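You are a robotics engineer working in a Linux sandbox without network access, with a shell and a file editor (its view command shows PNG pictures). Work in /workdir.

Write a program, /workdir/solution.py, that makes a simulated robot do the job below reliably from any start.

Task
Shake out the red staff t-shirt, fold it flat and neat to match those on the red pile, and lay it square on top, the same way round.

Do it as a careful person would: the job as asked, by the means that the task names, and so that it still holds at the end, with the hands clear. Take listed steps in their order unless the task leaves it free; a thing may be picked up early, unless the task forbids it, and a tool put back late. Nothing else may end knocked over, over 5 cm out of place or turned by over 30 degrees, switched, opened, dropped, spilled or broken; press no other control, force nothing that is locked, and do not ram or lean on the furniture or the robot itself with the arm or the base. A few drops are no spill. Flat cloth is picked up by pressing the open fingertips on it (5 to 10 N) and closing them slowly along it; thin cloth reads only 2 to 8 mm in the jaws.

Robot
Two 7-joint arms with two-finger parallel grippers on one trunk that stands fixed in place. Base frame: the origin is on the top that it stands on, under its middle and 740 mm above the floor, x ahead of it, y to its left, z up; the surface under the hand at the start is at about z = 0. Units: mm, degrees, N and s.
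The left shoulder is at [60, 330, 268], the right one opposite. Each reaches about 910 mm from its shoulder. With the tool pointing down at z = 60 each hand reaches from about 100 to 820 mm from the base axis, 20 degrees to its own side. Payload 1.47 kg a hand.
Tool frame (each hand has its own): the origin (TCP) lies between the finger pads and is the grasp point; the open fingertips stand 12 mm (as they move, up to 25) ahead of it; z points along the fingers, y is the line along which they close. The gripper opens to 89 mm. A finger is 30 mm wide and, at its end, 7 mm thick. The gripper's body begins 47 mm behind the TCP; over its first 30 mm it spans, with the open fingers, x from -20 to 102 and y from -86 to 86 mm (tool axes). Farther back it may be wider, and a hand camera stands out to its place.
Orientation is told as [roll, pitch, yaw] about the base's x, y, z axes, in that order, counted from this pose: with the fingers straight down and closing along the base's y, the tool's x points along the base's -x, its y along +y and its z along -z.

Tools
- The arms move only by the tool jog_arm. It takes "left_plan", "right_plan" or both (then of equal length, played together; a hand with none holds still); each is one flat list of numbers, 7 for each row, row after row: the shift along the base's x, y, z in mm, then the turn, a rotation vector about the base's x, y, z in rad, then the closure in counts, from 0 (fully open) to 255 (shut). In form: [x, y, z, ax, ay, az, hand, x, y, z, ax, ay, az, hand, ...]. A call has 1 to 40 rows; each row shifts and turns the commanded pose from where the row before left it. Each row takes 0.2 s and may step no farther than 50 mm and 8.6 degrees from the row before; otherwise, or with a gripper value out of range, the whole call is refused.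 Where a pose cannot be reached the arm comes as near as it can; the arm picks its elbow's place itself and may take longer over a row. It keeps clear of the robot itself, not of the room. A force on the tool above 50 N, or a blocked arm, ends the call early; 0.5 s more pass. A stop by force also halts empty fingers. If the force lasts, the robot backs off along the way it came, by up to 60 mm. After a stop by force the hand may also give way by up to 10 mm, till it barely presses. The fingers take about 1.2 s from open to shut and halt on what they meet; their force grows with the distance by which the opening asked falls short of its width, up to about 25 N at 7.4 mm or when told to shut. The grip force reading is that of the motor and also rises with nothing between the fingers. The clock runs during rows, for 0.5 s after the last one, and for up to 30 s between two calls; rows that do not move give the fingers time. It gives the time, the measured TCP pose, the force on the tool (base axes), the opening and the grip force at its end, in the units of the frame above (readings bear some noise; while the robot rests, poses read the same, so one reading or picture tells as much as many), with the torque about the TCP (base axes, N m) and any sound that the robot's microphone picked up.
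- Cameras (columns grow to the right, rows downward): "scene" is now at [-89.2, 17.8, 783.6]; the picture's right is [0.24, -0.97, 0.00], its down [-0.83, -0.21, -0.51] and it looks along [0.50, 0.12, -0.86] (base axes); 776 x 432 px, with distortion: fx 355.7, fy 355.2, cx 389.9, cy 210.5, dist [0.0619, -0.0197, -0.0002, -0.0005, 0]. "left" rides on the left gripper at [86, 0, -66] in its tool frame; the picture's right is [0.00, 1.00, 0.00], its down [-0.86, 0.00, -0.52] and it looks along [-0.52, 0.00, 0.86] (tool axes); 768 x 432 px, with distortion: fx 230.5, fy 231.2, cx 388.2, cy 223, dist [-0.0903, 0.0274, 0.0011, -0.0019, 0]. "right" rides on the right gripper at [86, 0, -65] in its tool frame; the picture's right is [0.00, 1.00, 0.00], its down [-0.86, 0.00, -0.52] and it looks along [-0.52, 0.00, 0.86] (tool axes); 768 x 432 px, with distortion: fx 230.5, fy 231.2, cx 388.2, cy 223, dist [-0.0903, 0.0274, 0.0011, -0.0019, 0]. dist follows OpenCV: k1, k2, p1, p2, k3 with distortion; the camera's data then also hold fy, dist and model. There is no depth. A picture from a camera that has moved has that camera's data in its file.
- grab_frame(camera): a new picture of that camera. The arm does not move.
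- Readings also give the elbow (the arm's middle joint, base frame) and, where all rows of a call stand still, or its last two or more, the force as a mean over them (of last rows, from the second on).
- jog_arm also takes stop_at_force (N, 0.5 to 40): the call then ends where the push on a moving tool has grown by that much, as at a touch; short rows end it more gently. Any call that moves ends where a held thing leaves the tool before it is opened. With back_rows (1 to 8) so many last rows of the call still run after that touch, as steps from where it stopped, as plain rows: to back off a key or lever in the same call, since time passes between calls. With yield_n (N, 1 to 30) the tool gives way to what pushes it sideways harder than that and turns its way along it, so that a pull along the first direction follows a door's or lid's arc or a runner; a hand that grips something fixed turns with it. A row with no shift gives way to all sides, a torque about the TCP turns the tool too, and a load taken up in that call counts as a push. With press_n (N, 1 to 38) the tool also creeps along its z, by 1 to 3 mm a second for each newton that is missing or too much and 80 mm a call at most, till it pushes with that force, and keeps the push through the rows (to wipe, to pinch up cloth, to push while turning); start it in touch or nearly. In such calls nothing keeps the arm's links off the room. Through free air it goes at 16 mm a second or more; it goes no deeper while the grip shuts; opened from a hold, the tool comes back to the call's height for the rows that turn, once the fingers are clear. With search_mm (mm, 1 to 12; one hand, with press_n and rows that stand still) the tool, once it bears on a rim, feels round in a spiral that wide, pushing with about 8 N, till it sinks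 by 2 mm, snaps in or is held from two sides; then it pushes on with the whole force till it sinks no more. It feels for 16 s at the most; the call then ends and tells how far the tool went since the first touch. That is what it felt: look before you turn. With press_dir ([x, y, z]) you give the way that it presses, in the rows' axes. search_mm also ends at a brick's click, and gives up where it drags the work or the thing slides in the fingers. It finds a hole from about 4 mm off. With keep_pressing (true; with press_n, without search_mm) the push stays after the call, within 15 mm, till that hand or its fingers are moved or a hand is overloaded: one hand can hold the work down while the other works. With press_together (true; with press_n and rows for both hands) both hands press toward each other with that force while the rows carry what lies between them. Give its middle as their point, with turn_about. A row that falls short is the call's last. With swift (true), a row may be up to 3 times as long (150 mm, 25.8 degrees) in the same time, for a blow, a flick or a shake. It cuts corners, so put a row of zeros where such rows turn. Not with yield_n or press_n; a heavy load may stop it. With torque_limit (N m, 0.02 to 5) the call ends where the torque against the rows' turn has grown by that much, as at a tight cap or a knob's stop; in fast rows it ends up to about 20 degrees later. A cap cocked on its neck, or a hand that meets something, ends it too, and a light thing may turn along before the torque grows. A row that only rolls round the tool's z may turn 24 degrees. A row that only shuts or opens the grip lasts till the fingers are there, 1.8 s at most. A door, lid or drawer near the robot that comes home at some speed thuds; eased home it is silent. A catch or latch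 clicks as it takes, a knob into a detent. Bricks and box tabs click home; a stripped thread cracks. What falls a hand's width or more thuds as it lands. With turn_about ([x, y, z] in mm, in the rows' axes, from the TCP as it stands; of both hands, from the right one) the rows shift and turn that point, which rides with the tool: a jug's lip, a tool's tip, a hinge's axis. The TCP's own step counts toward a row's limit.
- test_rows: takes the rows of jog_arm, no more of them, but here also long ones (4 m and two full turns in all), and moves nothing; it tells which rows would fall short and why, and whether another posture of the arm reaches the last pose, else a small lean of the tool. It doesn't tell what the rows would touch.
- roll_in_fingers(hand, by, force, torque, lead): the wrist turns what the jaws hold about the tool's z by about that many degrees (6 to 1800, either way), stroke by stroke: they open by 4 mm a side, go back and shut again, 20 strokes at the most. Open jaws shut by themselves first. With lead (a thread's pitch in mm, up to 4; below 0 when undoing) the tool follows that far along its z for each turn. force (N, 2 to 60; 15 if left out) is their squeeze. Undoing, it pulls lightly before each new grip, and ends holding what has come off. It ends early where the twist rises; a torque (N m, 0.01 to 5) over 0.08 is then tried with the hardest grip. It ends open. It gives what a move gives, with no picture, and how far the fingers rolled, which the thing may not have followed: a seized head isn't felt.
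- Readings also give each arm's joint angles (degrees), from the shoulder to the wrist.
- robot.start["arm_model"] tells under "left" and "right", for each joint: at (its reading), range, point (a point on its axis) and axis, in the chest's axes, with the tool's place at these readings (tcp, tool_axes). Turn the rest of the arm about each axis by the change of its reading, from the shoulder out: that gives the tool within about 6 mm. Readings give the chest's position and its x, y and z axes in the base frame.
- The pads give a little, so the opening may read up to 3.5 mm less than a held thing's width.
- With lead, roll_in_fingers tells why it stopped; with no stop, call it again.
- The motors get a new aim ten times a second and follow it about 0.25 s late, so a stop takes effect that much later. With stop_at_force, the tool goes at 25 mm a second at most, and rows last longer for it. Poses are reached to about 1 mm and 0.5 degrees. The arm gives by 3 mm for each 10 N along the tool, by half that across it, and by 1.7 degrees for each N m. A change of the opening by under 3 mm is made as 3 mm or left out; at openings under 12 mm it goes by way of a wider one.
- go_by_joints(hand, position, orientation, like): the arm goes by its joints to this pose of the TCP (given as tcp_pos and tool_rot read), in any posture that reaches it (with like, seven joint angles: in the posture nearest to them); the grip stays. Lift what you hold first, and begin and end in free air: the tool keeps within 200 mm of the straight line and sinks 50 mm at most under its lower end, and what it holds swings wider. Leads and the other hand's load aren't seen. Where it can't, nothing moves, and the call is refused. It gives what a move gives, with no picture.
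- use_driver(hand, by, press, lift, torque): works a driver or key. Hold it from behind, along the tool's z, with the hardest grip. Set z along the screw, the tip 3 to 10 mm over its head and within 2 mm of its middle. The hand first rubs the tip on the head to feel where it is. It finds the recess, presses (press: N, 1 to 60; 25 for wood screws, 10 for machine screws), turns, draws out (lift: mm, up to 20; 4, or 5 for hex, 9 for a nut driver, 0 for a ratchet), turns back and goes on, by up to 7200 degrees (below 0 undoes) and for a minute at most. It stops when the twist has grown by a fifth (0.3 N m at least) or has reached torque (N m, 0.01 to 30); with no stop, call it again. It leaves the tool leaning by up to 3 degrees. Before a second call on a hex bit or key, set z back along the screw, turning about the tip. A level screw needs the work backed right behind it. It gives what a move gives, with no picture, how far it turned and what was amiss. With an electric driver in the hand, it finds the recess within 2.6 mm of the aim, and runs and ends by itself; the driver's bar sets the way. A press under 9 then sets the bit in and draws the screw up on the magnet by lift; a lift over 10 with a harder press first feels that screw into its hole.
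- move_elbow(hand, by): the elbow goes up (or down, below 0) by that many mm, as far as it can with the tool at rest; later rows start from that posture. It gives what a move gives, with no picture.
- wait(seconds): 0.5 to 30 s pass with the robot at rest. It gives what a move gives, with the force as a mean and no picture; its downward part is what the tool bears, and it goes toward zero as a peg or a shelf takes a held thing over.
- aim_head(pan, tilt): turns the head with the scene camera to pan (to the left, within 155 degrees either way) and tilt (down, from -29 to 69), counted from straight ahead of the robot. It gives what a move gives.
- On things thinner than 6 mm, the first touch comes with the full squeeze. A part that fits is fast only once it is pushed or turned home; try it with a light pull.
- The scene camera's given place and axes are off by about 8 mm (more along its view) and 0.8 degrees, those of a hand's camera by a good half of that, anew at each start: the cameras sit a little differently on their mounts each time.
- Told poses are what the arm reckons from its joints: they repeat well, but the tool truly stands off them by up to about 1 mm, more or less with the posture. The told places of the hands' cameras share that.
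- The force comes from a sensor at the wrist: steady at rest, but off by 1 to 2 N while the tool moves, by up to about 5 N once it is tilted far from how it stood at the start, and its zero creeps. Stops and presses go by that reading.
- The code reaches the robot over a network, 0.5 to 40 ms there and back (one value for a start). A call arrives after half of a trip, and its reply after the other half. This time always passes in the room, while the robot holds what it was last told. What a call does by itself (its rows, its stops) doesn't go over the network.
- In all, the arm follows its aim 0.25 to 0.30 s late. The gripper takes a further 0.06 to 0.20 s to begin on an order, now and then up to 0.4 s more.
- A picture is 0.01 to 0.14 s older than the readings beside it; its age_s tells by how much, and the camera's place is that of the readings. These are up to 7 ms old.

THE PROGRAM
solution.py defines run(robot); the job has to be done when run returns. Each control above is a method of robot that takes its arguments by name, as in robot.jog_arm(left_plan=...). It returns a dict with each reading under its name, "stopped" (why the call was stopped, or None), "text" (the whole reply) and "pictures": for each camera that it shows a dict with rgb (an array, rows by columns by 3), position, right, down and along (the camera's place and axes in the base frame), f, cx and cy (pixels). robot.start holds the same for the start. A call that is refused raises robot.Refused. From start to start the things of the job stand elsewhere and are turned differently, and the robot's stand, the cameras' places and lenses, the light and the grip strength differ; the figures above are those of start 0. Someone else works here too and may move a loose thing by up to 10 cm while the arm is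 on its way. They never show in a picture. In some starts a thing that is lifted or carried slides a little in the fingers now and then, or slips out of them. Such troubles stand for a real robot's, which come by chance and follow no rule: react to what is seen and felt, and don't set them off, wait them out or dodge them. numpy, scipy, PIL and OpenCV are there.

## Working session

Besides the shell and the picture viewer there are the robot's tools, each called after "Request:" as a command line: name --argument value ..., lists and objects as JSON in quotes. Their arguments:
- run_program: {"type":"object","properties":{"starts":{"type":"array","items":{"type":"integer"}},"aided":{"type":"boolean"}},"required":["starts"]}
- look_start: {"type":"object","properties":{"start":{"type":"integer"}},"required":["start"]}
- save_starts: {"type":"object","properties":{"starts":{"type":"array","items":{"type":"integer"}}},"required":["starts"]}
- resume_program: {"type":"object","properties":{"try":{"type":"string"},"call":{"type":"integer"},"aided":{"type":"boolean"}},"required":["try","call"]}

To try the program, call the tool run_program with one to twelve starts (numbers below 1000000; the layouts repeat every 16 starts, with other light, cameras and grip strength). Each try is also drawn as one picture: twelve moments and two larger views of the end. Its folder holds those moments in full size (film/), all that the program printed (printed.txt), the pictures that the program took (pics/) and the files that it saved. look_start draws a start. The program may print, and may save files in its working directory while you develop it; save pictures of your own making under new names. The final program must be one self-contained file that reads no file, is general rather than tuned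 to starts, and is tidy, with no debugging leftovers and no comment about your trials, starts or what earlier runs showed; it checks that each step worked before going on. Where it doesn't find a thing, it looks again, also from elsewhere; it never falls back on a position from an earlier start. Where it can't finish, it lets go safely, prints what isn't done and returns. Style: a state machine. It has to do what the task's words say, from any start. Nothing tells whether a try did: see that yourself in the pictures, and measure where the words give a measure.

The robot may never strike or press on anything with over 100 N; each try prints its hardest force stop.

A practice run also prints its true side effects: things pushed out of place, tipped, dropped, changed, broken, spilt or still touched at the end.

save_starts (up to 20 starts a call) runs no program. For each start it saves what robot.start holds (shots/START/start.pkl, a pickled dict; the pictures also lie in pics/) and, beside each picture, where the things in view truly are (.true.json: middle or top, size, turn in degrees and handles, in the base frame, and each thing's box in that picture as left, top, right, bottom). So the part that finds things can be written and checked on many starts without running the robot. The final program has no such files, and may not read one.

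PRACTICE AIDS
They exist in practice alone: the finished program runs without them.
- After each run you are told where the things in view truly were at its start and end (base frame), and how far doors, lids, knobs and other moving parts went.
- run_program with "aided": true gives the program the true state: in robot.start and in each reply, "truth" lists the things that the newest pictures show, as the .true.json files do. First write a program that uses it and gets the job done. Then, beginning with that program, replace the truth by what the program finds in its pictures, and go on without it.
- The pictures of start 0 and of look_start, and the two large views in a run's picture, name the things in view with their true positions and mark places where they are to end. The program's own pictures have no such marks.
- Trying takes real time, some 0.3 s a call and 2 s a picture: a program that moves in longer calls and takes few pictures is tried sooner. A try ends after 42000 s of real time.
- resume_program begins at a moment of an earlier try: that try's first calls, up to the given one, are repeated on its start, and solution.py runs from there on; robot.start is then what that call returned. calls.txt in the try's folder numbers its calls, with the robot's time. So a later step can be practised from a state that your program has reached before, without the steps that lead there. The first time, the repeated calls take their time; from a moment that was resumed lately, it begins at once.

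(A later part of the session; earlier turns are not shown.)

```bash
cd /workdir && cat dev/t15.py && cat dev/e5.py && cat dev/fake.py && cat dev/t14.py && cat tools/pv.py && cat tools/sheet.py
```

```text
import sys; sys.path[:0]=['/workdir/tools','/workdir/dev']
from sheet import *
ims=[]; rows=[]
def collar(cam,P,logo):
    v=View(cam,logo+190*level(P.azimuth),level(P.azimuth),level(P.azimuth-90),(80,130),1.0)
    shade=np.log(v.rgb[...,0]); shade=cv2.GaussianBlur(shade,(0,0),1.2)
    dark=np.clip(cv2.GaussianBlur(shade,(0,0),4)-shade,-.03,.03)*~v.grown(~v.red,5)
    best=(-1,)
    for a in (64,70,76):
      for b in (66,76):
        K=np.zeros((70,2*80+1),np.float32); cv2.ellipse(K,(80,b+5),(a,b),0,200,340,1,2)
        R=cv2.matchTemplate(dark.astype(np.float32),K/K.sum(),cv2.TM_CCORR); i,j=np.unravel_index(R.argmax(),R.shape)
        if R.max()>best[0]: best=(R.max(),a,b,i,j)
    q,a,b,i,j=best
    im=np.clip(128-dark*4000,0,255).astype(np.uint8); im=cv2.cvtColor(im,8); cv2.circle(im,(int(j+80),int(i+5)),4,(0,255,0),1); ims.append(im[:,::-1].copy())
    return v.t[0,j+80],190+v.s[i+5,0],q*1000,a,b
for run in sys.argv[1:]:
  for d in dirs(run,'all'):
    L=open(d+'/log.txt').read()
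    if '== inspect' not in L: continue
    m=[l for l in L.splitlines() if l.startswith('pile')][-1]; n=[float(x) for x in re.findall(r'-?\d+\.\d*',m)]; err=np.array(n[9:15])/[57,57,57,1,1,1]
    P=Pile(np.array(n[:3]),n[3],n[4],n[5],np.array(n[6:9]))
    nk=lambda st:P.place_of(np.array(eval(re.search(r'pic right own (.*) neck (.*) top',L[L.index('== '+st):]).group(2)),float))[1]
    cam=remounted(load(pick(d,'fold_sides:right:0')),err); logo=find_logo(cam,P.at(-60,105,8),120); al,ac=P.place_of(logo)
    c=collar(cam,P,logo)
    cam=remounted(load(pick(d,'inspect:right:0')),err); logo=find_logo(cam,P.at(-60,0,22),120); e=collar(cam,P,logo)
    rows.append((c[0],nk('fold_sides')-ac,e[0]+P.place_of(logo)[1],nk('inspect'))); print(d[5:],np.round(rows[-1]),np.round(c[1:]),np.round(e[1:]))
print(); print(np.corrcoef(np.array(rows).T).round(2)); sheet(ims[:28],7,'viz/a.png')
# whole job, then forced recoveries: from the packet, and from the doubled sheet
class E(Job):
    passes=0
    def inspect(s):
        try: Job.inspect(s)
        except Setback as e: log('gate',e)
        s.passes=1; raise Setback('forced from packet')
    def fold_in_half(s):
        if s.passes==2:
            cam=s.look_down(0,170); logo=find_logo(cam,s.pile.at(10,125),150); log('spread logo',None if logo is None else np.round(s.pile.place_of(logo))); return None
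        n=Job.fold_in_half(s); log('creased',s.creased); s.creased=s.passes==1; s.setbacks=0
        if s.passes==1: s.passes=2
        return n
def setup(n):
    VAR.update(most=3,al=[-112,-106][n//16%2]); return E
"""kinematic stand-in with stubbed vision: postures along the whole job"""
import sys,pickle,subprocess; sys.path[:0]=['/workdir/tools','/workdir/dev']
import os,kin, numpy as np, types
from scipy.spatial.transform import Rotation as Rot
src=''.join(open(f'/workdir/dev/{p}.py').read() for p in ('base','see','arms','job'))
C=types.ModuleType('C'); sys.modules['C']=C; exec(src,C.__dict__)
PC={'A':(538,-194),'B':(574,-229),'C':(538,-265),'D':(467,-265),'E':(503,-229)}
class Fake:
    class Refused(Exception): pass
    def __init__(s,i,verbose):
        s.A=kin.arms(i); s.q={h:s.A[h].q0.copy() for h in s.A}; s.w={h:88. for h in s.A}; s.v=verbose; s.head=[0,0]; s.F={h:[0,0,0] for h in s.A}
        s.aim={h:s.A[h].fk(s.q[h])[:2] for h in s.A}; s.start=s.read(); s.stat={}; s.state=''
    def read(s):
        d={'stopped':None,'head pan, tilt':s.head}
        for h in s.A:
            t,R,_,_=s.A[h].fk(s.q[h]); d.update({h+'_tcp_pos':t,h+'_tool_rot':kin.R2rpy(R),h+'_width':s.w[h],h+'_force':s.F[h],h+'_joint angles':np.degrees(s.q[h])})
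        span=np.linalg.norm(d['left_tcp_pos']-d['right_tcp_pos'])
        if s.F['left'][2]==0 and s.F['right'][2]==0 and span>{'second_corner':555,'shake_out':425,'fold_in_half':400}.get(getattr(s,'state',''),1e9):
            u=(d['left_tcp_pos']-d['right_tcp_pos'])/span; d['left_force']=-5*u; d['right_force']=5*u
        return d
    def jog_arm(s,**k):
        for h in s.A:
            s.F[h]=[0,0,0]
            if h+'_plan' not in k: continue
            if 'press_n' in k: s.F[h]=[0,0,6]
            for r in np.reshape(k[h+'_plan'],(-1,7)):
                p,R=s.aim[h]; p=p+r[:3]; R=Rot.from_rotvec(r[3:6]).as_matrix()@R; s.aim[h]=(p,R)
                s.q[h],e=s.A[h].track(s.q[h],p,R); s.w[h]=max(3.5,89*(1-r[6]/255))
                P=s.A[h].fk(s.q[h])[2]; m=np.degrees(np.minimum(s.q[h]-s.A[h].lim[:,0],s.A[h].lim[:,1]-s.q[h]))
                st=s.stat.setdefault((s.state,h),dict(e=0,z=999,m=999,j=0,q1=0))
                st['e']=max(st['e'],e[0]); st['z']=min(st['z'],P[3][2]); st['q1']=max(st['q1'],np.degrees(s.q[h][0]))
                if m.min()<st['m']: st['m']=m.min(); st['j']=m.argmin()+1
            if s.v==h: print('  ',np.degrees(s.q[h]).round().astype(int),s.aim[h][0].round(),kin.R2rpy(s.aim[h][1]).round(),'elbow',P[3].round())
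        return s.read()
    def go_by_joints(s,hand,position,orientation,like):
        s.aim[hand]=(np.array(position),kin.rpy2R(orientation)); q,a,b=s.A[hand].step(np.radians(like),*s.aim[hand],it=200)
        if s.v==hand: print('   GO',np.degrees(s.q[hand]).round(),'->',np.degrees(q).round(),round(a),round(b))
        s.q[hand]=q; return s.read()
    def aim_head(s,pan,tilt): s.head=[pan,tilt]; return s.read()
def play(lay,start=0,verbose=None,Job=None):
    r=Fake(start,verbose); vec=C.vec
    P=C.Pile(vec(*PC[lay],39),226.,350,277,None); P.logo=P.at(-77,0)
    C.Arms.look=lambda s,c:None; C.find_pile=lambda *a:P; C.remounted=lambda *a:None; C.mount_error=lambda *a:np.zeros(6)
    C.View=types.SimpleNamespace(flat=lambda *a:None); C.cloth_of=lambda v:None
    C.find_logo=lambda cam,near,reach:near; C.hangs_open=lambda *a:(1,True)
    bad=[int(os.environ.get('BAD',0))]
    def ft(v,c,out,near=None):
        if near is None: return C.Tip(vec(235,140,5) if out<140 else vec(230,20,5),0,0)
        bad[0]-=1; return C.Tip(near,out+180+(0 if out<140 else 12),120 if bad[0]<0 else 90)
    C.relief=lambda *a:0; C.humps_in=lambda p,z:[P.at(-125,-105,35),P.at(95,100,35),P.at(100,-100,35),P.at(-125,100,35)]; C.jutting=lambda *a:0; C.find_tip=ft; C.loose_cloth=lambda *a:1
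    C.lowest_tip=lambda cam,pile,top,aside,reach,bias=0:(vec(425,37,290),290) if bias else (vec(350,50,255),255)
    class J(Job or C.Job):
        def find_heap(s,cam): m=P.at(-80,300); return m,m+vec(-40,40),10
        def trailing_tip(s,out): return vec(235,140,5) if out<140 else vec(230,20,5)
        def cloth_on_line(s,cam,mid,az,reach): return (-80,20) if reach<200 else (-165,150)
        def hem_test(s): pass
        def lies_flat(s,*a): return True
    def note(*a):
        if a[0]=='==':
            r.state=a[1]
            if verbose: print(*a)
    C.note=note; C.VAR.update(strict=False,most=0)
    j=J(r); tch=C.Arms.touch
    def touch(s,hands,force):
        if r.state=='survey': s.move({'right':C.Pose(vec(*s.pos('right')[:2],64))})
        s.move({h:C.Pose() for h in hands},press_n=force)
    C.Arms.touch=touch
    j.run(); return r.stat
if __name__=='__main__':
    if len(sys.argv)>1: play(sys.argv[1],0,sys.argv[2])
    else:
        S={l:play(l) for l in PC}
        for k in S['A']: print('%-14s %-5s'%k,*['| e%3d z%3d q1 %3d m%3d/%d'%(S[l][k]['e'],S[l][k]['z'],S[l][k]['q1'],S[l][k]['m'],S[l][k]['j']) for l in S if k in S[l]])
import sys; sys.path[:0]=['/workdir/tools','/workdir/dev']
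from sheet import *
for run in sys.argv[1:]:
  for d in dirs(run,'all'):
    L=open(d+'/log.txt').read()
    if '== inspect' not in L: continue
    m=[l for l in L.splitlines() if l.startswith('pile')][-1]; n=[float(x) for x in re.findall(r'-?\d+\.\d*',m)]; err=np.array(n[9:15])/[57,57,57,1,1,1]
    P=Pile(np.array(n[:3]),n[3],n[4],n[5],np.array(n[6:9]))
    cams=[remounted(load(pick(d,f'inspect:right:{i}')),err) for i in (-2,-1)]
    pts=relief(cams,P); H=humps_in(pts,P.centre[2]+30)
    print(d[5:],'jut',[round(jutting(c,P,18)) for c in cams],'n',len(pts),np.percentile(pts[:,2]-P.centre[2],[5,50,95]).round(),[(*map(round,P.place_of(h)),round(h[2]-P.centre[2])) for h in H[:3]],len(H),[l for l in L.splitlines() if l.startswith('packet')][-1][7:])
import sys,glob,cv2,numpy as np
sys.path[:0]=['/workdir/tools','/workdir/dev']
from geo import load
from x import *
# usage: pv.py out cols z layout|x,y,az scale reachS,reachT[,offT] files...   view in pile axes (collar down), pile outline drawn
def pv(g,z,pc,sc=1.5,reach=(250,230,0)):
    c=load(g); P=Pile(vec(pc[0],pc[1],z),pc[2] if len(pc)>2 else 226.,372,286,None); o=reach[2] if len(reach)>2 else 0
    v=View(c,P.at(0,o),level(P.azimuth),-level(P.azimuth-90),reach[:2],1/sc)
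    im=np.clip((v.rgb-4)*1.25,0,255).astype(np.uint8)[:,:,::-1].copy()
    px=lambda s,t:(int((reach[1]-t+o)*sc),int((reach[0]+s)*sc))
    ov=im.copy(); cv2.polylines(ov,[np.array([px(-186,143),px(-186,-143),px(153,-143),px(186,-70),px(186,70),px(153,143)])],True,(0,255,0),1)
    for s in range(-200,201,100):
        for t in range(-200,501,100): cv2.drawMarker(ov,px(s,t),(0,255,255),0,8)
    im=cv2.addWeighted(im,.4,ov,.6,0); p=g.split('/')
    cv2.putText(im,p[1].split('start')[-1]+'/'+p[-1][:-4],(4,14),0,0.5,(0,255,255),1); return im
def sheet(ims,cols,out):
    H,W=ims[0].shape[:2]; rows=(len(ims)+cols-1)//cols; M=np.zeros((rows*H,cols*W,3),np.uint8)
    for k,i in enumerate(ims): M[k//cols*H:k//cols*H+H,k%cols*W:k%cols*W+W]=i
    cv2.imwrite(out,M,[1,90]); print(M.shape)
if __name__=='__main__':
    out,cols,z,lay,sc,reach=sys.argv[1:7]
    pc=PC[lay] if lay in PC else list(map(float,lay.split(',')))
    sheet([pv(g,float(z),pc,float(sc),tuple(map(int,reach.split(',')))) for a in sys.argv[7:] for g in sorted(glob.glob(a))],int(cols),out)
import sys,glob,re; sys.path[:0]=['/workdir/tools','/workdir/dev']
from pv import *
LAY={**{k:'A' for k in (0,4,5,6,7,8,11,14,15)},1:'B',12:'B',2:'C',3:'D',9:'D',13:'D',10:'E'}
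# usage: sheet.py out cols z scale reach run starts|all picks   pick = state:cam:index
def pics(d):
    """state -> list of (camera, file)"""
    files=sorted(glob.glob(d+'/pics/*.png')); files=[f for f in files if not f.split('/')[-1].startswith('000')]
    out=[]; st=None; k=0
    for l in open(d+'/log.txt'):
        if l.startswith('=='): st=l.split()[1]
        if l.startswith('  pic'):
            out.append((st,l.split()[1],files[k],l)); k+=1
    return out
def pick(d,p):
    st,cam,i=p.split(':'); f=[x[2] for x in pics(d) if x[0]==st and x[1]==cam]
    try: return f[int(i)]
    except IndexError: return None
def dirs(run,starts):
    ds=sorted(glob.glob(f'runs/{run}_start*'),key=lambda d:int(d.split('start')[1]))
    return [d for d in ds if starts=='all' or d.split('start')[1] in starts.split(',')]
def layout(d): return LAY[int(d.split('start')[1])%16]
if __name__=='__main__':
    out,cols,z,sc,reach,run,starts=sys.argv[1:8]; ims=[]
    for d in dirs(run,starts):
        for p in sys.argv[8:]:
            f=pick(d,p)
            if not f: continue
            if z=='raw':
                im=cv2.imread(f); r=list(map(int,reach.split(','))); im=cv2.resize(im[r[1]:r[3],r[0]:r[2]],None,fx=float(sc),fy=float(sc),interpolation=cv2.INTER_AREA)
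                cv2.putText(im,d.split('start')[1]+'/'+f.split('/')[-1][:-4],(4,14),0,0.5,(0,255,255),1); ims.append(im)
            else: ims.append(pv(f,float(z),PC[layout(d)],float(sc),tuple(map(int,reach.split(',')))))
    sheet(ims,int(cols),out)
```

```bash
cd /workdir && ls runs | sed 's/_start.*//' | sort | uniq -c | tail -14; timeout 500 python dev/t15.py 029 030 040
```

```text
      3 027
     12 028
     12 029
     12 030
      1 031
      1 032
      1 033
      1 034
      1 035
      1 036
      1 037
      1 038
      1 039
     12 040Traceback (most recent call last):
  File "/workdir/dev/t15.py", line 27, in <module>
    rows.append((c[0],nk('fold_sides')-ac,e[0]+P.place_of(logo)[1],nk('inspect'))); print(d[5:],np.round(rows[-1]),np.round(c[1:]),np.round(e[1:]))
                      ~~^^^^^^^^^^^^^^
  File "/workdir/dev/t15.py", line 23, in <lambda>
    nk=lambda st:P.place_of(np.array(eval(re.search(r'pic right own (.*) neck (.*) top',L[L.index('== '+st):]).group(2)),float))[1]
                                          ^^^^^^^^^^^^^^^^^^^^^^^^^^^^^^^^^^^^^^^^^^^^^^^^^^^^^^^^^^^^^^^^^^^^^^^^^^
AttributeError: 'NoneType' object has no attribute 'group'
```

```bash
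cd /workdir && timeout 500 python dev/t15.py 028 030 040; sed -n 1,200p runs/040_start220/log.txt | cut -c1-200 | head -150
```

```text
028_start160 [5. 4. 1. 2.] [157.  24.  76.  66.] [155.  24.  70.  66.]
028_start161 [ 8. 31. 11. 24.] [156.  23.  76.  66.] [156.  20.  76.  66.]
028_start162 [ 9. 21. -1.  4.] [155.  24.  76.  66.] [153.  24.  76.  76.]
028_start163 [10. 12. 12. 13.] [153.  25.  76.  66.] [155.  24.  70.  66.]
028_start166 [13. 15.  7.  8.] [154.  21.  76.  66.] [156.  21.  76.  76.]
028_start167 [27. 45. 25. 40.] [158.  23.  76.  66.] [154.  22.  70.  76.]
028_start169 [13. 19.  2.  8.] [155.  25.  76.  66.] [152.  24.  70.  76.]
028_start170 [37. 30. 33. 25.] [151.  24.  76.  76.] [153.  22.  76.  66.]
028_start172 [26. 31. 13. 13.] [153.  25.  76.  66.] [158.  25.  76.  66.]
028_start175 [16. 21. 10.  4.] [159.  21.  76.  66.] [178.  22.  64.  66.]
030_start176 [  9.   9.  -9. -13.] [157.  24.  76.  66.] [160.  24.  76.  66.]
030_start177 [31. 23.  5.  3.] [151.  25.  76.  66.] [158.  19.  76.  66.]
030_start178 [  2.   6. -21. -19.] [158.  23.  76.  66.] [156.  21.  76.  66.]
030_start179 [ 6. 18.  0.  9.] [156.  24.  76.  66.] [161.  18.  76.  66.]
030_start180 [ 11.  13. -13. -10.] [153.  24.  76.  66.] [154.  24.  70.  66.]
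030_start181 [9. 9. 2. 2.] [152.  22.  76.  66.] [149.  23.  70.  66.]
030_start182 [ 8. 30.  6. 24.] [156.  22.  76.  66.] [172.  16.  64.  66.]
030_start183 [ 3. 23.  1. 14.] [158.  24.  76.  66.] [154.  19.  70.  76.]
030_start184 [ 7. 21.  0. 11.] [158.  21.  76.  66.] [156.  20.  76.  76.]
030_start185 [ 4. 25. -2.  8.] [156.  21.  76.  76.] [155.  16.  70.  66.]
030_start186 [17. 23. 12. 15.] [156.  22.  76.  66.] [152.  20.  70.  76.]
030_start187 [ 5. 11.  3.  5.] [157.  23.  76.  66.] [157.  23.  76.  76.]
040_start220 [ 7.  8.  1. -2.] [156.  18.  76.  66.] [148.  22.  70.  76.]
040_start224 [-2.  2. -6. -4.] [157.  24.  76.  66.] [151.  22.  70.  76.]
040_start225 [17. 19. 11.  3.] [158.  23.  76.  66.] [154.  23.  70.  66.]
040_start226 [21. 29. 16.  7.] [155.  24.  76.  76.] [148.  24.  70.  66.]
040_start227 [26. 30. 19. 22.] [153.  22.  76.  66.] [152.  25.  76.  76.]
040_start228 [15. 16.  1. -8.] [155.  22.  76.  66.] [155.  23.  76.  66.]
040_start234 [ 7. 15.  6.  8.] [157.  22.  76.  66.] [149.  23.  70.  66.]
040_start241 [22. 24. 23. 26.] [154.  24.  76.  66.] [153.  24.  70.  66.]
040_start242 [21. 30. 14. 12.] [156.  22.  76.  66.] [147.  23.  70.  76.]
040_start245 [ 4. 13.  5.  9.] [158.  21.  76.  66.] [153.  19.  70.  76.]
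040_start246 [-11.  -1.  -5.  -7.] [158.  23.  76.  66.] [153.  25.  76.  76.]
040_start249 [ 6. 16.  9. 12.] [155.  22.  76.  66.] [150.  23.  70.  66.]

[[1.   0.71 0.73 0.5 ]
 [0.71 1.   0.7  0.8 ]
 [0.73 0.7  1.   0.83]
 [0.5  0.8  0.83 1.  ]]
(644, 1827, 3)
var {'most': 3, 'al': -106}
== survey
jog t=3.0 L[280, 330, 380][0, 0, 0] F[0.2, 0.0, 0.0] w88.7 R[331, -419, 380][0, 0, 0] F[0.3, -0.1, 0.3] w88.7 
    q [51, -57, -24, 129, -20, 105, -148] [48, -52, -35, 122, -28, 103, -162]
aim t=4.1 L[280, 330, 380][0, 0, 0] F[0.2, -0.1, 0.1] w88.7 R[331, -419, 380][0, 0, 0] F[-0.1, 0.0, 0.0] w88.7 
    q [51, -57, -24, 129, -20, 105, -148] [48, -52, -35, 122, -28, 103, -162]
  pic scene own [[430, -48, 2], [415, -14, 1], [477, 21, 30], [469, 9, 4]] neck [341, 95, 80] top 142.0 corners [[406, 167, 11], [255, 25, 71], [393, -94, 15], [495, 75, 5]] open 0.12 centre [375.0, 4
jog t=7.0 L[280, 330, 380][0, 0, 0] F[-0.1, 0.2, 0.0] w88.7 R[535, -210, 310][0, 0, -44] F[-0.1, 0.0, 0.2] w88.7 
    q [51, -57, -24, 129, -20, 105, -148] [58, 3, -45, 101, 2, 77, -124]
  pic right own [[430, -48, 2], [415, -14, 1], [477, 21, 30], [469, 9, 4]] neck [341, 95, 80] top 142.0 corners [[406, 167, 11], [255, 25, 71], [393, -94, 15], [495, 75, 5]] open 0.12 centre [375.0, 4
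jog t=10.5 L[280, 330, 380][0, 0, 0] F[0.2, 0.0, 0.2] w88.7 R[583, -194, 270][0, 0, -134] F[-0.1, 0.2, 0.2] w88.7 
    q [51, -57, -24, 129, -20, 105, -148] [59, 19, -52, 94, 15, 75, -42]
  pic right own [[430, -48, 2], [415, -14, 1], [477, 21, 30], [469, 9, 4]] neck [341, 95, 80] top 142.0 corners [[406, 167, 11], [255, 25, 71], [393, -94, 15], [495, 75, 5]] open 0.12 centre [375.0, 4
jog t=13.4 L[280, 330, 380][0, 0, 0] F[0.1, 0.2, 0.1] w88.7 R[575, -164, 270][0, 0, 137] F[0.1, -0.2, 0.3] w88.7 
    q [51, -57, -24, 129, -20, 105, -148] [73, 27, -69, 93, 26, 78, 44]
  pic right own [[430, -48, 2], [415, -14, 1], [477, 21, 30], [469, 9, 4]] neck [341, 95, 80] top 142.0 corners [[406, 167, 11], [255, 25, 71], [393, -94, 15], [495, 75, 5]] open 0.12 centre [375.0, 4
jog t=17.3 L[280, 330, 380][0, 0, 0] F[0.1, 0.0, -0.2] w88.7 R[593, -198, 190][0, 0, -88] F[0.1, -0.2, 0.2] w88.7 
    q [51, -57, -24, 129, -20, 105, -148] [50, 22, -42, 101, 16, 64, -88]
  pic right own [[430, -48, 2], [415, -14, 1], [477, 21, 30], [469, 9, 4]] neck [341, 95, 80] top 142.0 corners [[406, 167, 11], [255, 25, 71], [393, -94, 15], [495, 75, 5]] open 0.12 centre [375.0, 4
jog t=18.5 L[280, 330, 380][0, 0, 0] F[0.1, 0.1, 0.0] w88.7 R[552, -226, 85][0, 0, -88] F[0.2, -0.7, -0.3] w19.6 
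    q [51, -57, -24, 129, -20, 105, -148] [50, 23, -40, 119, 20, 45, -94]
jog t=19.8 L[280, 330, 380][0, 0, 0] F[0.0, 0.0, 0.1] w88.7 R[551, -226, 79][0, 0, -88] F[-0.1, 0.2, 0.1] w0.0 
    q [51, -57, -24, 129, -20, 105, -148] [50, 23, -40, 120, 21, 44, -94]
jog t=21.2 L[280, 330, 380][0, 0, 0] F[0.0, 0.2, -0.1] w88.7 R[551, -226, 73][0, 0, -88] F[0.1, -0.2, 0.2] w0.0 
    q [51, -57, -24, 129, -20, 105, -148] [50, 24, -39, 120, 22, 43, -95]
jog t=22.5 L[280, 330, 380][0, 0, 0] F[0.2, 0.0, -0.1] w88.7 R[552, -226, 67][0, 0, -88] F[0.1, 0.0, 0.4] w0.0 
    q [51, -57, -24, 129, -20, 105, -148] [49, 25, -38, 120, 22, 42, -95]
jog t=23.9 L[280, 330, 380][0, 0, 0] F[0.2, 0.1, -0.1] w88.7 R[552, -226, 62][0, 0, -88] F[-0.9, 0.0, 3.2] w0.0 
    q [51, -57, -24, 129, -20, 105, -148] [48, 25, -38, 120, 23, 42, -96]
jog t=28.4 L[280, 330, 380][0, 0, 0] F[0.1, 0.3, 0.1] w88.7 R[330, -420, 379][0, 0, 0] F[-0.1, -0.1, 0.3] w88.4 
    q [51, -57, -24, 129, -20, 105, -148] [53, -55, -36, 122, -31, 106, -159]
pile Pile(centre=array([ 576.95556641, -224.28030396,   37.5       ]), azimuth=np.float64(225.52081489562988), length=np.float64(348.04132080078125), width=np.float64(274.46653747558594), logo=array([
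  pic scene own [[430, -48, 2], [415, -14, 1], [477, 21, 30], [469, 9, 4]] neck [341, 95, 80] top 142.0 corners [[406, 167, 11], [255, 25, 71], [393, -94, 15], [495, 75, 5]] open 0.12 centre [375.0, 4
follow (array([-0., -0.,  0.]), 0.0, 0, 0)
== grab
  pic scene own [[430, -48, 2], [415, -14, 1], [477, 21, 30], [469, 9, 4]] neck [341, 95, 80] top 142.0 corners [[406, 167, 11], [255, 25, 71], [393, -94, 15], [495, 75, 5]] open 0.12 centre [375.0, 4
go_ t=31.3 L[280, 330, 380][0, 0, 0] F[0.2, 0.1, 0.2] w88.7 R[354, 43, 301][0, 0, 0] F[0.1, -0.1, 0.1] w88.4 
    q [51, -57, -24, 129, -20, 105, -148] [52, -1, 0, 106, 0, 75, -128]
jog t=32.8 L[280, 330, 380][0, 0, 0] F[0.3, 0.1, 0.3] w88.7 R[353, 46, 299][0, 5, 0] F[0.0, -0.1, 0.3] w88.4 
    q [51, -57, -24, 129, -20, 105, -148] [51, 2, 0, 102, 4, 79, -131]
  pic right own [[430, -48, 2], [415, -14, 1], [477, 21, 30], [469, 9, 4]] neck [341, 95, 80] top 142.0 corners [[406, 167, 11], [255, 25, 71], [393, -94, 15], [495, 75, 5]] open 0.12 centre [375.0, 4
heap [367.  48.  55.] [319.  80.  55.] 26
jog t=37.8 L[280, 330, 380][0, 0, 0] F[0.2, 0.1, 0.3] w88.7 R[318, 81, 97][0, 0, 27] F[0.1, 0.1, 0.6] w7.1 
    q [51, -57, -24, 129, -20, 105, -148] [53, 13, 5, 124, -2, 43, -148]
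== hang
jog t=45.6 L[419, 380, 151][50, -8, 176] F[0.5, 0.3, 0.5] w60.9 R[288, 41, 799][66, 33, -58] F[0.9, -0.1, -0.2] w6.8 
    q [4, 12, -36, 124, 41, 88, -52] [53, -22, 8, 78, -16, 56, -37]
  pic left own [[255, 14, 302], [335, 129, 252], [358, 66, 437], [285, 28, 543]] neck [322, 49, 733] top 809.0 corners [[203, 138, 315], [247, 7, 380], [400, 63, 434], [382, 179, 412]] open 0.08 centr
hang [303.  55. 278.] 524
== first_corner
jog t=50.9 L[330, 371, 251][0, 0, 130] F[0.3, 0.1, 0.0] w60.9 R[471, -188, 312][9, 6, -80] F[0.2, 0.2, -0.7] w6.5 
    q [11, -43, -15, 148, -11, 74, -47] [54, -20, -33, 122, -7, 65, -75]
  pic scene own [[173, 32, 2], [249, 166, 3], [386, -103, 1], [404, -236, 49]] neck [465, -217, 238] top 313.0 corners [[152, 37, 15], [446, -272, 172], [518, -197, 255], [268, 169, 5]] open 0.24 cent
trailing [230. 161.   5.] -60
jog t=52.9 L[218, 172, 125][0, 0, 132] F[0.2, 0.4, 0.1] w60.9 R[471, -189, 313][9, 6, -80] F[-0.1, 0.3, -0.7] w6.5 
    q [32, -48, 15, 172, 13, 56, -13] [54, -20, -33, 122, -7, 65, -75]
  pic left own [[173, 32, 2], [249, 166, 3], [386, -103, 1], [404, -236, 49]] neck [465, -217, 238] top 314.0 corners [[152, 38, 15], [447, -272, 172], [518, -197, 255], [268, 169, 5]] open 0.23 centr
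tip (array([240., 167.,   5.]), -61, 125)
jog t=55.4 L[252, 142, 28][0, 0, 64] F[0.3, -0.1, 0.6] w44.9 R[471, -188, 313][9, 6, -80] F[0.0, 0.1, -0.6] w6.5 
    q [43, -11, 2, 169, 1, 22, -73] [54, -20, -33, 122, -7, 65, -75]
jog t=56.8 L[253, 142, 26][0, 0, 64] F[0.2, 0.4, 4.9] w45.2 R[471, -189, 313][9, 6, -80] F[-0.1, 0.1, -0.7] w6.5 
    q [43, -10, 2, 170, 1, 21, -73] [54, -20, -33, 122, -7, 65, -75]
jog t=59.3 L[254, 140, 28][-1, 0, 64] F[3.3, -1.1, 5.4] w4.8 R[471, -189, 313][9, 6, -80] F[-0.1, 0.1, -0.6] w6.5 
    q [42, -11, 2, 170, 0, 21, -72] [54, -20, -33, 122, -7, 65, -75]
jog t=61.9 L[297, 102, 248][0, 0, 64] F[0.1, 0.2, 0.2] w4.8 R[398, -218, 479][0, 0, 0] F[0.1, 0.2, -1.4] w6.5 
    q [42, -28, 1, 140, 1, 68, -73] [72, -22, -37, 91, -14, 107, -147]
first width 4.8
== second_corner
jog t=64.5 L[438, 214, 617][-22, 7, 88] F[-0.1, 0.4, -1.0] w4.8 R[438, -208, 669][12, -32, -3] F[0.7, 0.5, -0.9] w6.5 
    q [30, -14, -9, 72, -4, 99, -70] [72, -21, -30, 69, -23, 96, -149]
jog t=65.3 L[438, 224, 616][-22, 7, 88] F[0.1, 0.2, -0.7] w4.8 R[438, -217, 670][12, -32, -3] F[0.6, 0.6, -0.6] w6.5 
    q [30, -15, -10, 73, -3, 99, -72] [72, -22, -30, 69, -23, 96, -150]
jog t=66.2 L[438, 233, 614][-22, 7, 88] F[0.1, -0.2, -0.6] w4.8 R[438, -227, 672][12, -32, -3] F[0.7, 0.4, -0.9] w6.5 
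    q [30, -16, -11, 74, -3, 99, -73] [71, -22, -31, 68, -23, 97, -151]
jog t=67.0 L[438, 244, 613][-22, 7, 88] F[0.3, -0.2, -0.5] w4.8 R[438, -237, 673][12, -32, -3] F[0.7, 0.4, -0.6] w6.5 
    q [29, -17, -12, 74, -3, 98, -74] [71, -23, -31, 68, -23, 97, -152]
jog t=67.8 L[438, 253, 612][-22, 7, 88] F[0.3, -0.5, -0.7] w4.8 R[439, -247, 674][12, -32, -3] F[0.6, 0.6, -0.8] w6.5 
    q [29, -17, -13, 75, -3, 98, -75] [73, -24, -32, 68, -24, 98, -152]
jog t=68.7 L[438, 264, 611][-22, 7, 88] F[0.2, -1.0, -0.4] w4.8 R[438, -257, 675][12, -32, -3] F[0.6, 1.2, -0.7] w6.5 
    q [28, -18, -14, 76, -3, 98, -76] [73, -24, -33, 67, -24, 99, -153]
jog t=69.5 L[437, 273, 609][-22, 7, 88] F[0.1, -1.3, -0.8] w4.8 R[438, -266, 676][12, -32, -3] F[0.5, 2.3, -0.6] w6.5 
    q [28, -18, -14, 76, -3, 98, -78] [73, -25, -33, 67, -24, 99, -154]
aim t=70.7 L[437, 274, 610][-22, 7, 88] F[-0.1, -1.5, -0.5] w4.8 R[439, -267, 676][12, -32, -3] F[0.5, 2.0, -0.8] w6.5 
    q [28, -18, -14, 76, -3, 98, -78] [73, -25, -33, 67, -24, 99, -154]
  pic scene own [[406, 57, 249], [447, 288, 583], [478, -106, 291], [507, -326, 428]] neck [494, -276, 620] top 687.0 corners [[443, 307, 591], [460, -309, 418], [544, -298, 535], [458, 299, 576]] ope
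curtain 534 (array([425.,  59., 220.]), 'depth', 393)
jog t=74.7 L[517, 214, 205][0, 0, 90] F[0.0, -1.6, 0.4] w4.8 R[518, -317, 256][0, 0, 0] F[0.3, 1.2, -0.5] w6.5 
    q [26, 2, -12, 118, 1, 60, -76] [94, -30, -78, 114, -30, 75, -155]
jog t=77.9 L[518, 215, 204][1, 0, 90] F[0.4, -0.1, 0.0] w4.8 R[535, -223, 286][0, 0, 0] F[0.4, -0.4, -0.2] w68.0 
    q [26, 2, -13, 118, 1, 60, -76] [114, -25, -87, 104, -26, 78, -148]
go_ t=80.8 L[518, 215, 204][1, 0, 90] F[0.3, 0.0, 0.2] w4.8 R[419, -250, 290][0, 0, -130] F[0.0, -0.1, 0.0] w68.0 
    q [26, 2, -12, 118, 1, 60, -76] [13, -22, -1, 128, 0, 73, -37]
aim t=82.0 L[518, 215, 204][1, 0, 90] F[0.4, 0.0, 0.0] w4.8 R[419, -250, 291][0, 0, -130] F[0.0, 0.0, 0.0] w68.0 
    q [26, 2, -12, 118, 1, 60, -76] [13, -22, -1, 128, 0, 73, -38]
  pic scene own [[262, 12, 3], [516, 233, 178], [334, -141, 3], [470, -394, 33]] neck [596, -268, 63] top 205.0 corners [[262, 12, 3], [446, -387, 24], [625, -295, 53], [517, 252, 170]] open 0.41 cent
trailing [259.   9.   5.] -15
jog t=85.2 L[518, 215, 204][1, 0, 90] F[0.2, -0.1, 0.0] w4.8 R[247, 14, 124][0, 0, 155] F[0.0, 0.0, 0.1] w61.2 
    q [26, 2, -12, 118, 1, 60, -76] [15, -8, 46, 142, 9, 44, 79]
  pic right own [[262, 12, 3], [516, 233, 178], [334, -141, 3], [469, -394, 33]] neck [596, -268, 63] top 205.0 corners [[262, 12, 3], [446, -387, 24], [625, -295, 53], [517, 252, 170]] open 0.41 cent
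tip (array([266.,  15.,   5.]), -16, 110)
jog t=87.5 L[518, 215, 204][1, 0, 90] F[0.1, -0.2, -0.2] w4.8 R[295, 8, 27][0, 0, -140] F[-0.6, -0.1, 1.9] w45.2 
    q [26, 2, -12, 118, 1, 60, -76] [16, 15, 37, 140, -19, 29, 30]
jog t=88.9 L[518, 215, 204][1, 0, 90] F[0.2, -0.2, -0.2] w4.8 R[295, 8, 26][0, 0, -140] F[-1.3, -0.4, 5.6] w45.2 
    q [26, 2, -12, 118, 1, 60, -76] [16, 15, 37, 140, -19, 29, 30]
jog t=92.2 L[518, 215, 204][1, 0, 90] F[0.2, -0.2, -0.1] w4.8 R[295, 8, 28][0, 0, -140] F[0.1, 0.0, 5.0] w3.6 
    q [26, 2, -12, 118, 1, 60, -76] [16, 15, 37, 140, -19, 29, 30]
== shake_out
jog t=96.9 L[327, 181, 757][-52, -16, 78] F[0.2, 0.1, -1.5] w4.8 R[330, -178, 758][53, -16, -78] F[1.2, 0.0, -0.3] w3.6 
    q [27, -28, 14, 72, -26, 92, -80] [20, -29, 16, 72, -23, 89, -81]
jog t=98.4 L[328, 185, 757][-52, -16, 78] F[0.0, 0.1, -1.2] w4.8 R[329, -183, 758][53, -16, -78] F[1.4, 0.1, -0.4] w3.6 
    q [27, -29, 13, 72, -26, 91, -80] [21, -30, 15, 73, -22, 89, -82]
jog t=99.2 L[327, 191, 757][-52, -16, 78] F[-0.4, 0.1, -1.5] w4.8 R[329, -188, 758][53, -16, -78] F[1.2, 0.0, -0.2] w3.6 
    q [28, -29, 13, 73, -26, 91, -81] [21, -30, 14, 73, -22, 89, -82]
jog t=100.0 L[328, 196, 757][-52, -16, 78] F[0.0, 0.2, -1.1] w4.8 R[330, -193, 758][53, -16, -78] F[1.2, 0.0, -0.2] w3.6 
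    q [28, -30, 12, 73, -26, 91, -81] [21, -31, 14, 74, -22, 89, -83]
jog t=100.8 L[328, 200, 758][-52, -16, 78] F[0.1, 0.0, -1.3] w4.8 R[329, -198, 758][53, -16, -78] F[0.9, 0.0, -0.3] w3.6 
    q [28, -30, 11, 73, -26, 91, -82] [21, -31, 13, 74, -22, 89, -83]
jog t=101.5 L[327, 206, 757][-52, -16, 78] F[0.4, 0.1, -1.4] w4.8 R[329, -203, 758][53, -16, -78] F[1.0, 0.4, -0.6] w3.6 
    q [28, -31, 10, 74, -26, 91, -82] [22, -31, 12, 74, -22, 89, -84]
jog t=102.3 L[328, 211, 757][-52, -16, 78] F[-0.1, -0.2, -1.5] w4.8 R[330, -208, 758][53, -16, -78] F[1.3, 0.5, -0.2] w3.6 
    q [28, -31, 10, 74, -26, 91, -83] [22, -32, 12, 75, -22, 88, -85]
jog t=103.0 L[327, 215, 757][-52, -16, 78] F[0.0, -1.3, -1.7] w4.8 R[330, -212, 758][53, -16, -78] F[1.2, 1.4, -0.3] w3.6 
    q [28, -32, 9, 75, -25, 90, -83] [22, -32, 11, 75, -22, 88, -85]
jog t=103.7 L[328, 220, 757][-52, -16, 78] F[0.0, -1.9, -1.7] w4.8 R[329, -217, 758][53, -16, -78] F[1.0, 2.3, -0.3] w3.6 
    q [29, -32, 8, 75, -25, 90, -84] [22, -33, 10, 75, -21, 88, -86]
jog t=104.5 L[327, 224, 757][-52, -16, 78] F[0.3, -3.4, -1.3] w4.8 R[329, -222, 758][53, -16, -78] F[0.9, 3.3, -0.1] w3.6 
    q [29, -33, 8, 75, -25, 90, -84] [22, -33, 10, 76, -21, 88, -86]
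jog t=107.0 L[327, 224, 757][-52, -16, 78] F[0.0, -3.4, -1.6] w4.8 R[329, -222, 759][53, -16, -78] F[1.3, 3.5, -0.3] w3.6 
    q [29, -32, 8, 75, -25, 90, -84] [21, -33, 10, 76, -20, 88, -86]
aim t=108.2 L[327, 224, 757][-52, -16, 78] F[-0.1, -3.3, -1.6] w4.8 R[329, -222, 759][53, -16, -78] F[1.3, 3.5, -0.2] w3.6 
    q [29, -33, 8, 75, -25, 90, -84] [21, -33, 10, 76, -20, 88, -86]
  pic scene own [[355, -244, 749], [352, 241, 746], [349, 249, 227], [343, -221, 204]] neck [364, 20, 123] top 766.0 corners [[334, 246, 246], [344, -241, 757], [396, -254, 204], [407, 283, 220]] open
open 446 1.0 True
== spread
jog t=110.4 L[223, 371, 695][-31, 12, 122] F[1.9, -1.7, -1.6] w4.8 R[532, 55, 687][65, -15, -44] F[-0.9, 1.8, 0.7] w3.6 
    q [14, -40, -1, 70, -16, 117, -53] [36, -3, 3, 80, 0, 37, -106]
aim t=111.7 L[223, 371, 696][-31, 12, 122] F[1.7, -1.6, -1.4] w4.8 R[533, 55, 686][65, -15, -44] F[-1.2, 1.8, 0.4] w3.6 
    q [14, -40, -1, 70, -16, 117, -53] [36, -3, 3, 80, 0, 37, -106]
  pic scene own [[568, 54, 680], [227, 389, 669], [226, 399, 147], [550, 65, 137]] neck [379, 221, 53] top 701.0 corners [[262, 435, 144], [203, 387, 159], [557, 48, 685], [613, 91, 133]] open 0.08 ce
follow (array([-1.,  1.,  0.]), 0.0, 0, 0)
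jog t=119.7 L[548, 256, 54][0, 0, 126] F[1.9, -1.6, 0.4] w4.8 R[842, -58, 70][55, -31, -51] F[-0.4, 1.1, 0.8] w3.6 
    q [4, 20, 5, 123, -2, 38, -44] [18, 68, 6, 70, 12, -19, -142]
jog t=122.6 L[547, 257, 173][1, 0, 126] F[0.1, 0.2, -0.2] w54.1 R[842, -58, 188][54, -31, -51] F[1.1, -0.1, 0.6] w53.2 
    q [3, 8, 6, 116, 0, 56, -46] [20, 52, 1, 77, 12, -10, -138]
== fold_in_half
go_ t=124.8 L[341, 134, 237][0, 0, 135] F[0.2, 0.0, 0.4] w54.1 R[842, -58, 188][54, -31, -51] F[1.0, -0.1, 0.5] w53.2 
    q [37, -25, -2, 140, -1, 66, -9] [20, 52, 1, 77, 12, -10, -138]
go_ t=127.4 L[341, 134, 238][0, 0, 135] F[0.3, 0.0, 0.4] w54.1 R[517, -166, 301][0, 0, -44] F[0.1, -0.2, 0.3] w53.2 
    q [37, -25, -2, 140, -1, 66, -9] [21, 1, -1, 103, 0, 75, -116]
  pic right own [[811, -100, -147], [482, 217, -161], [206, -55, 3], [548, -365, 41]] neck [440, -155, 25] top 84.0 corners [[477, 219, -107], [190, -64, 24], [528, -389, 46], [811, -100, -147]] open 
```

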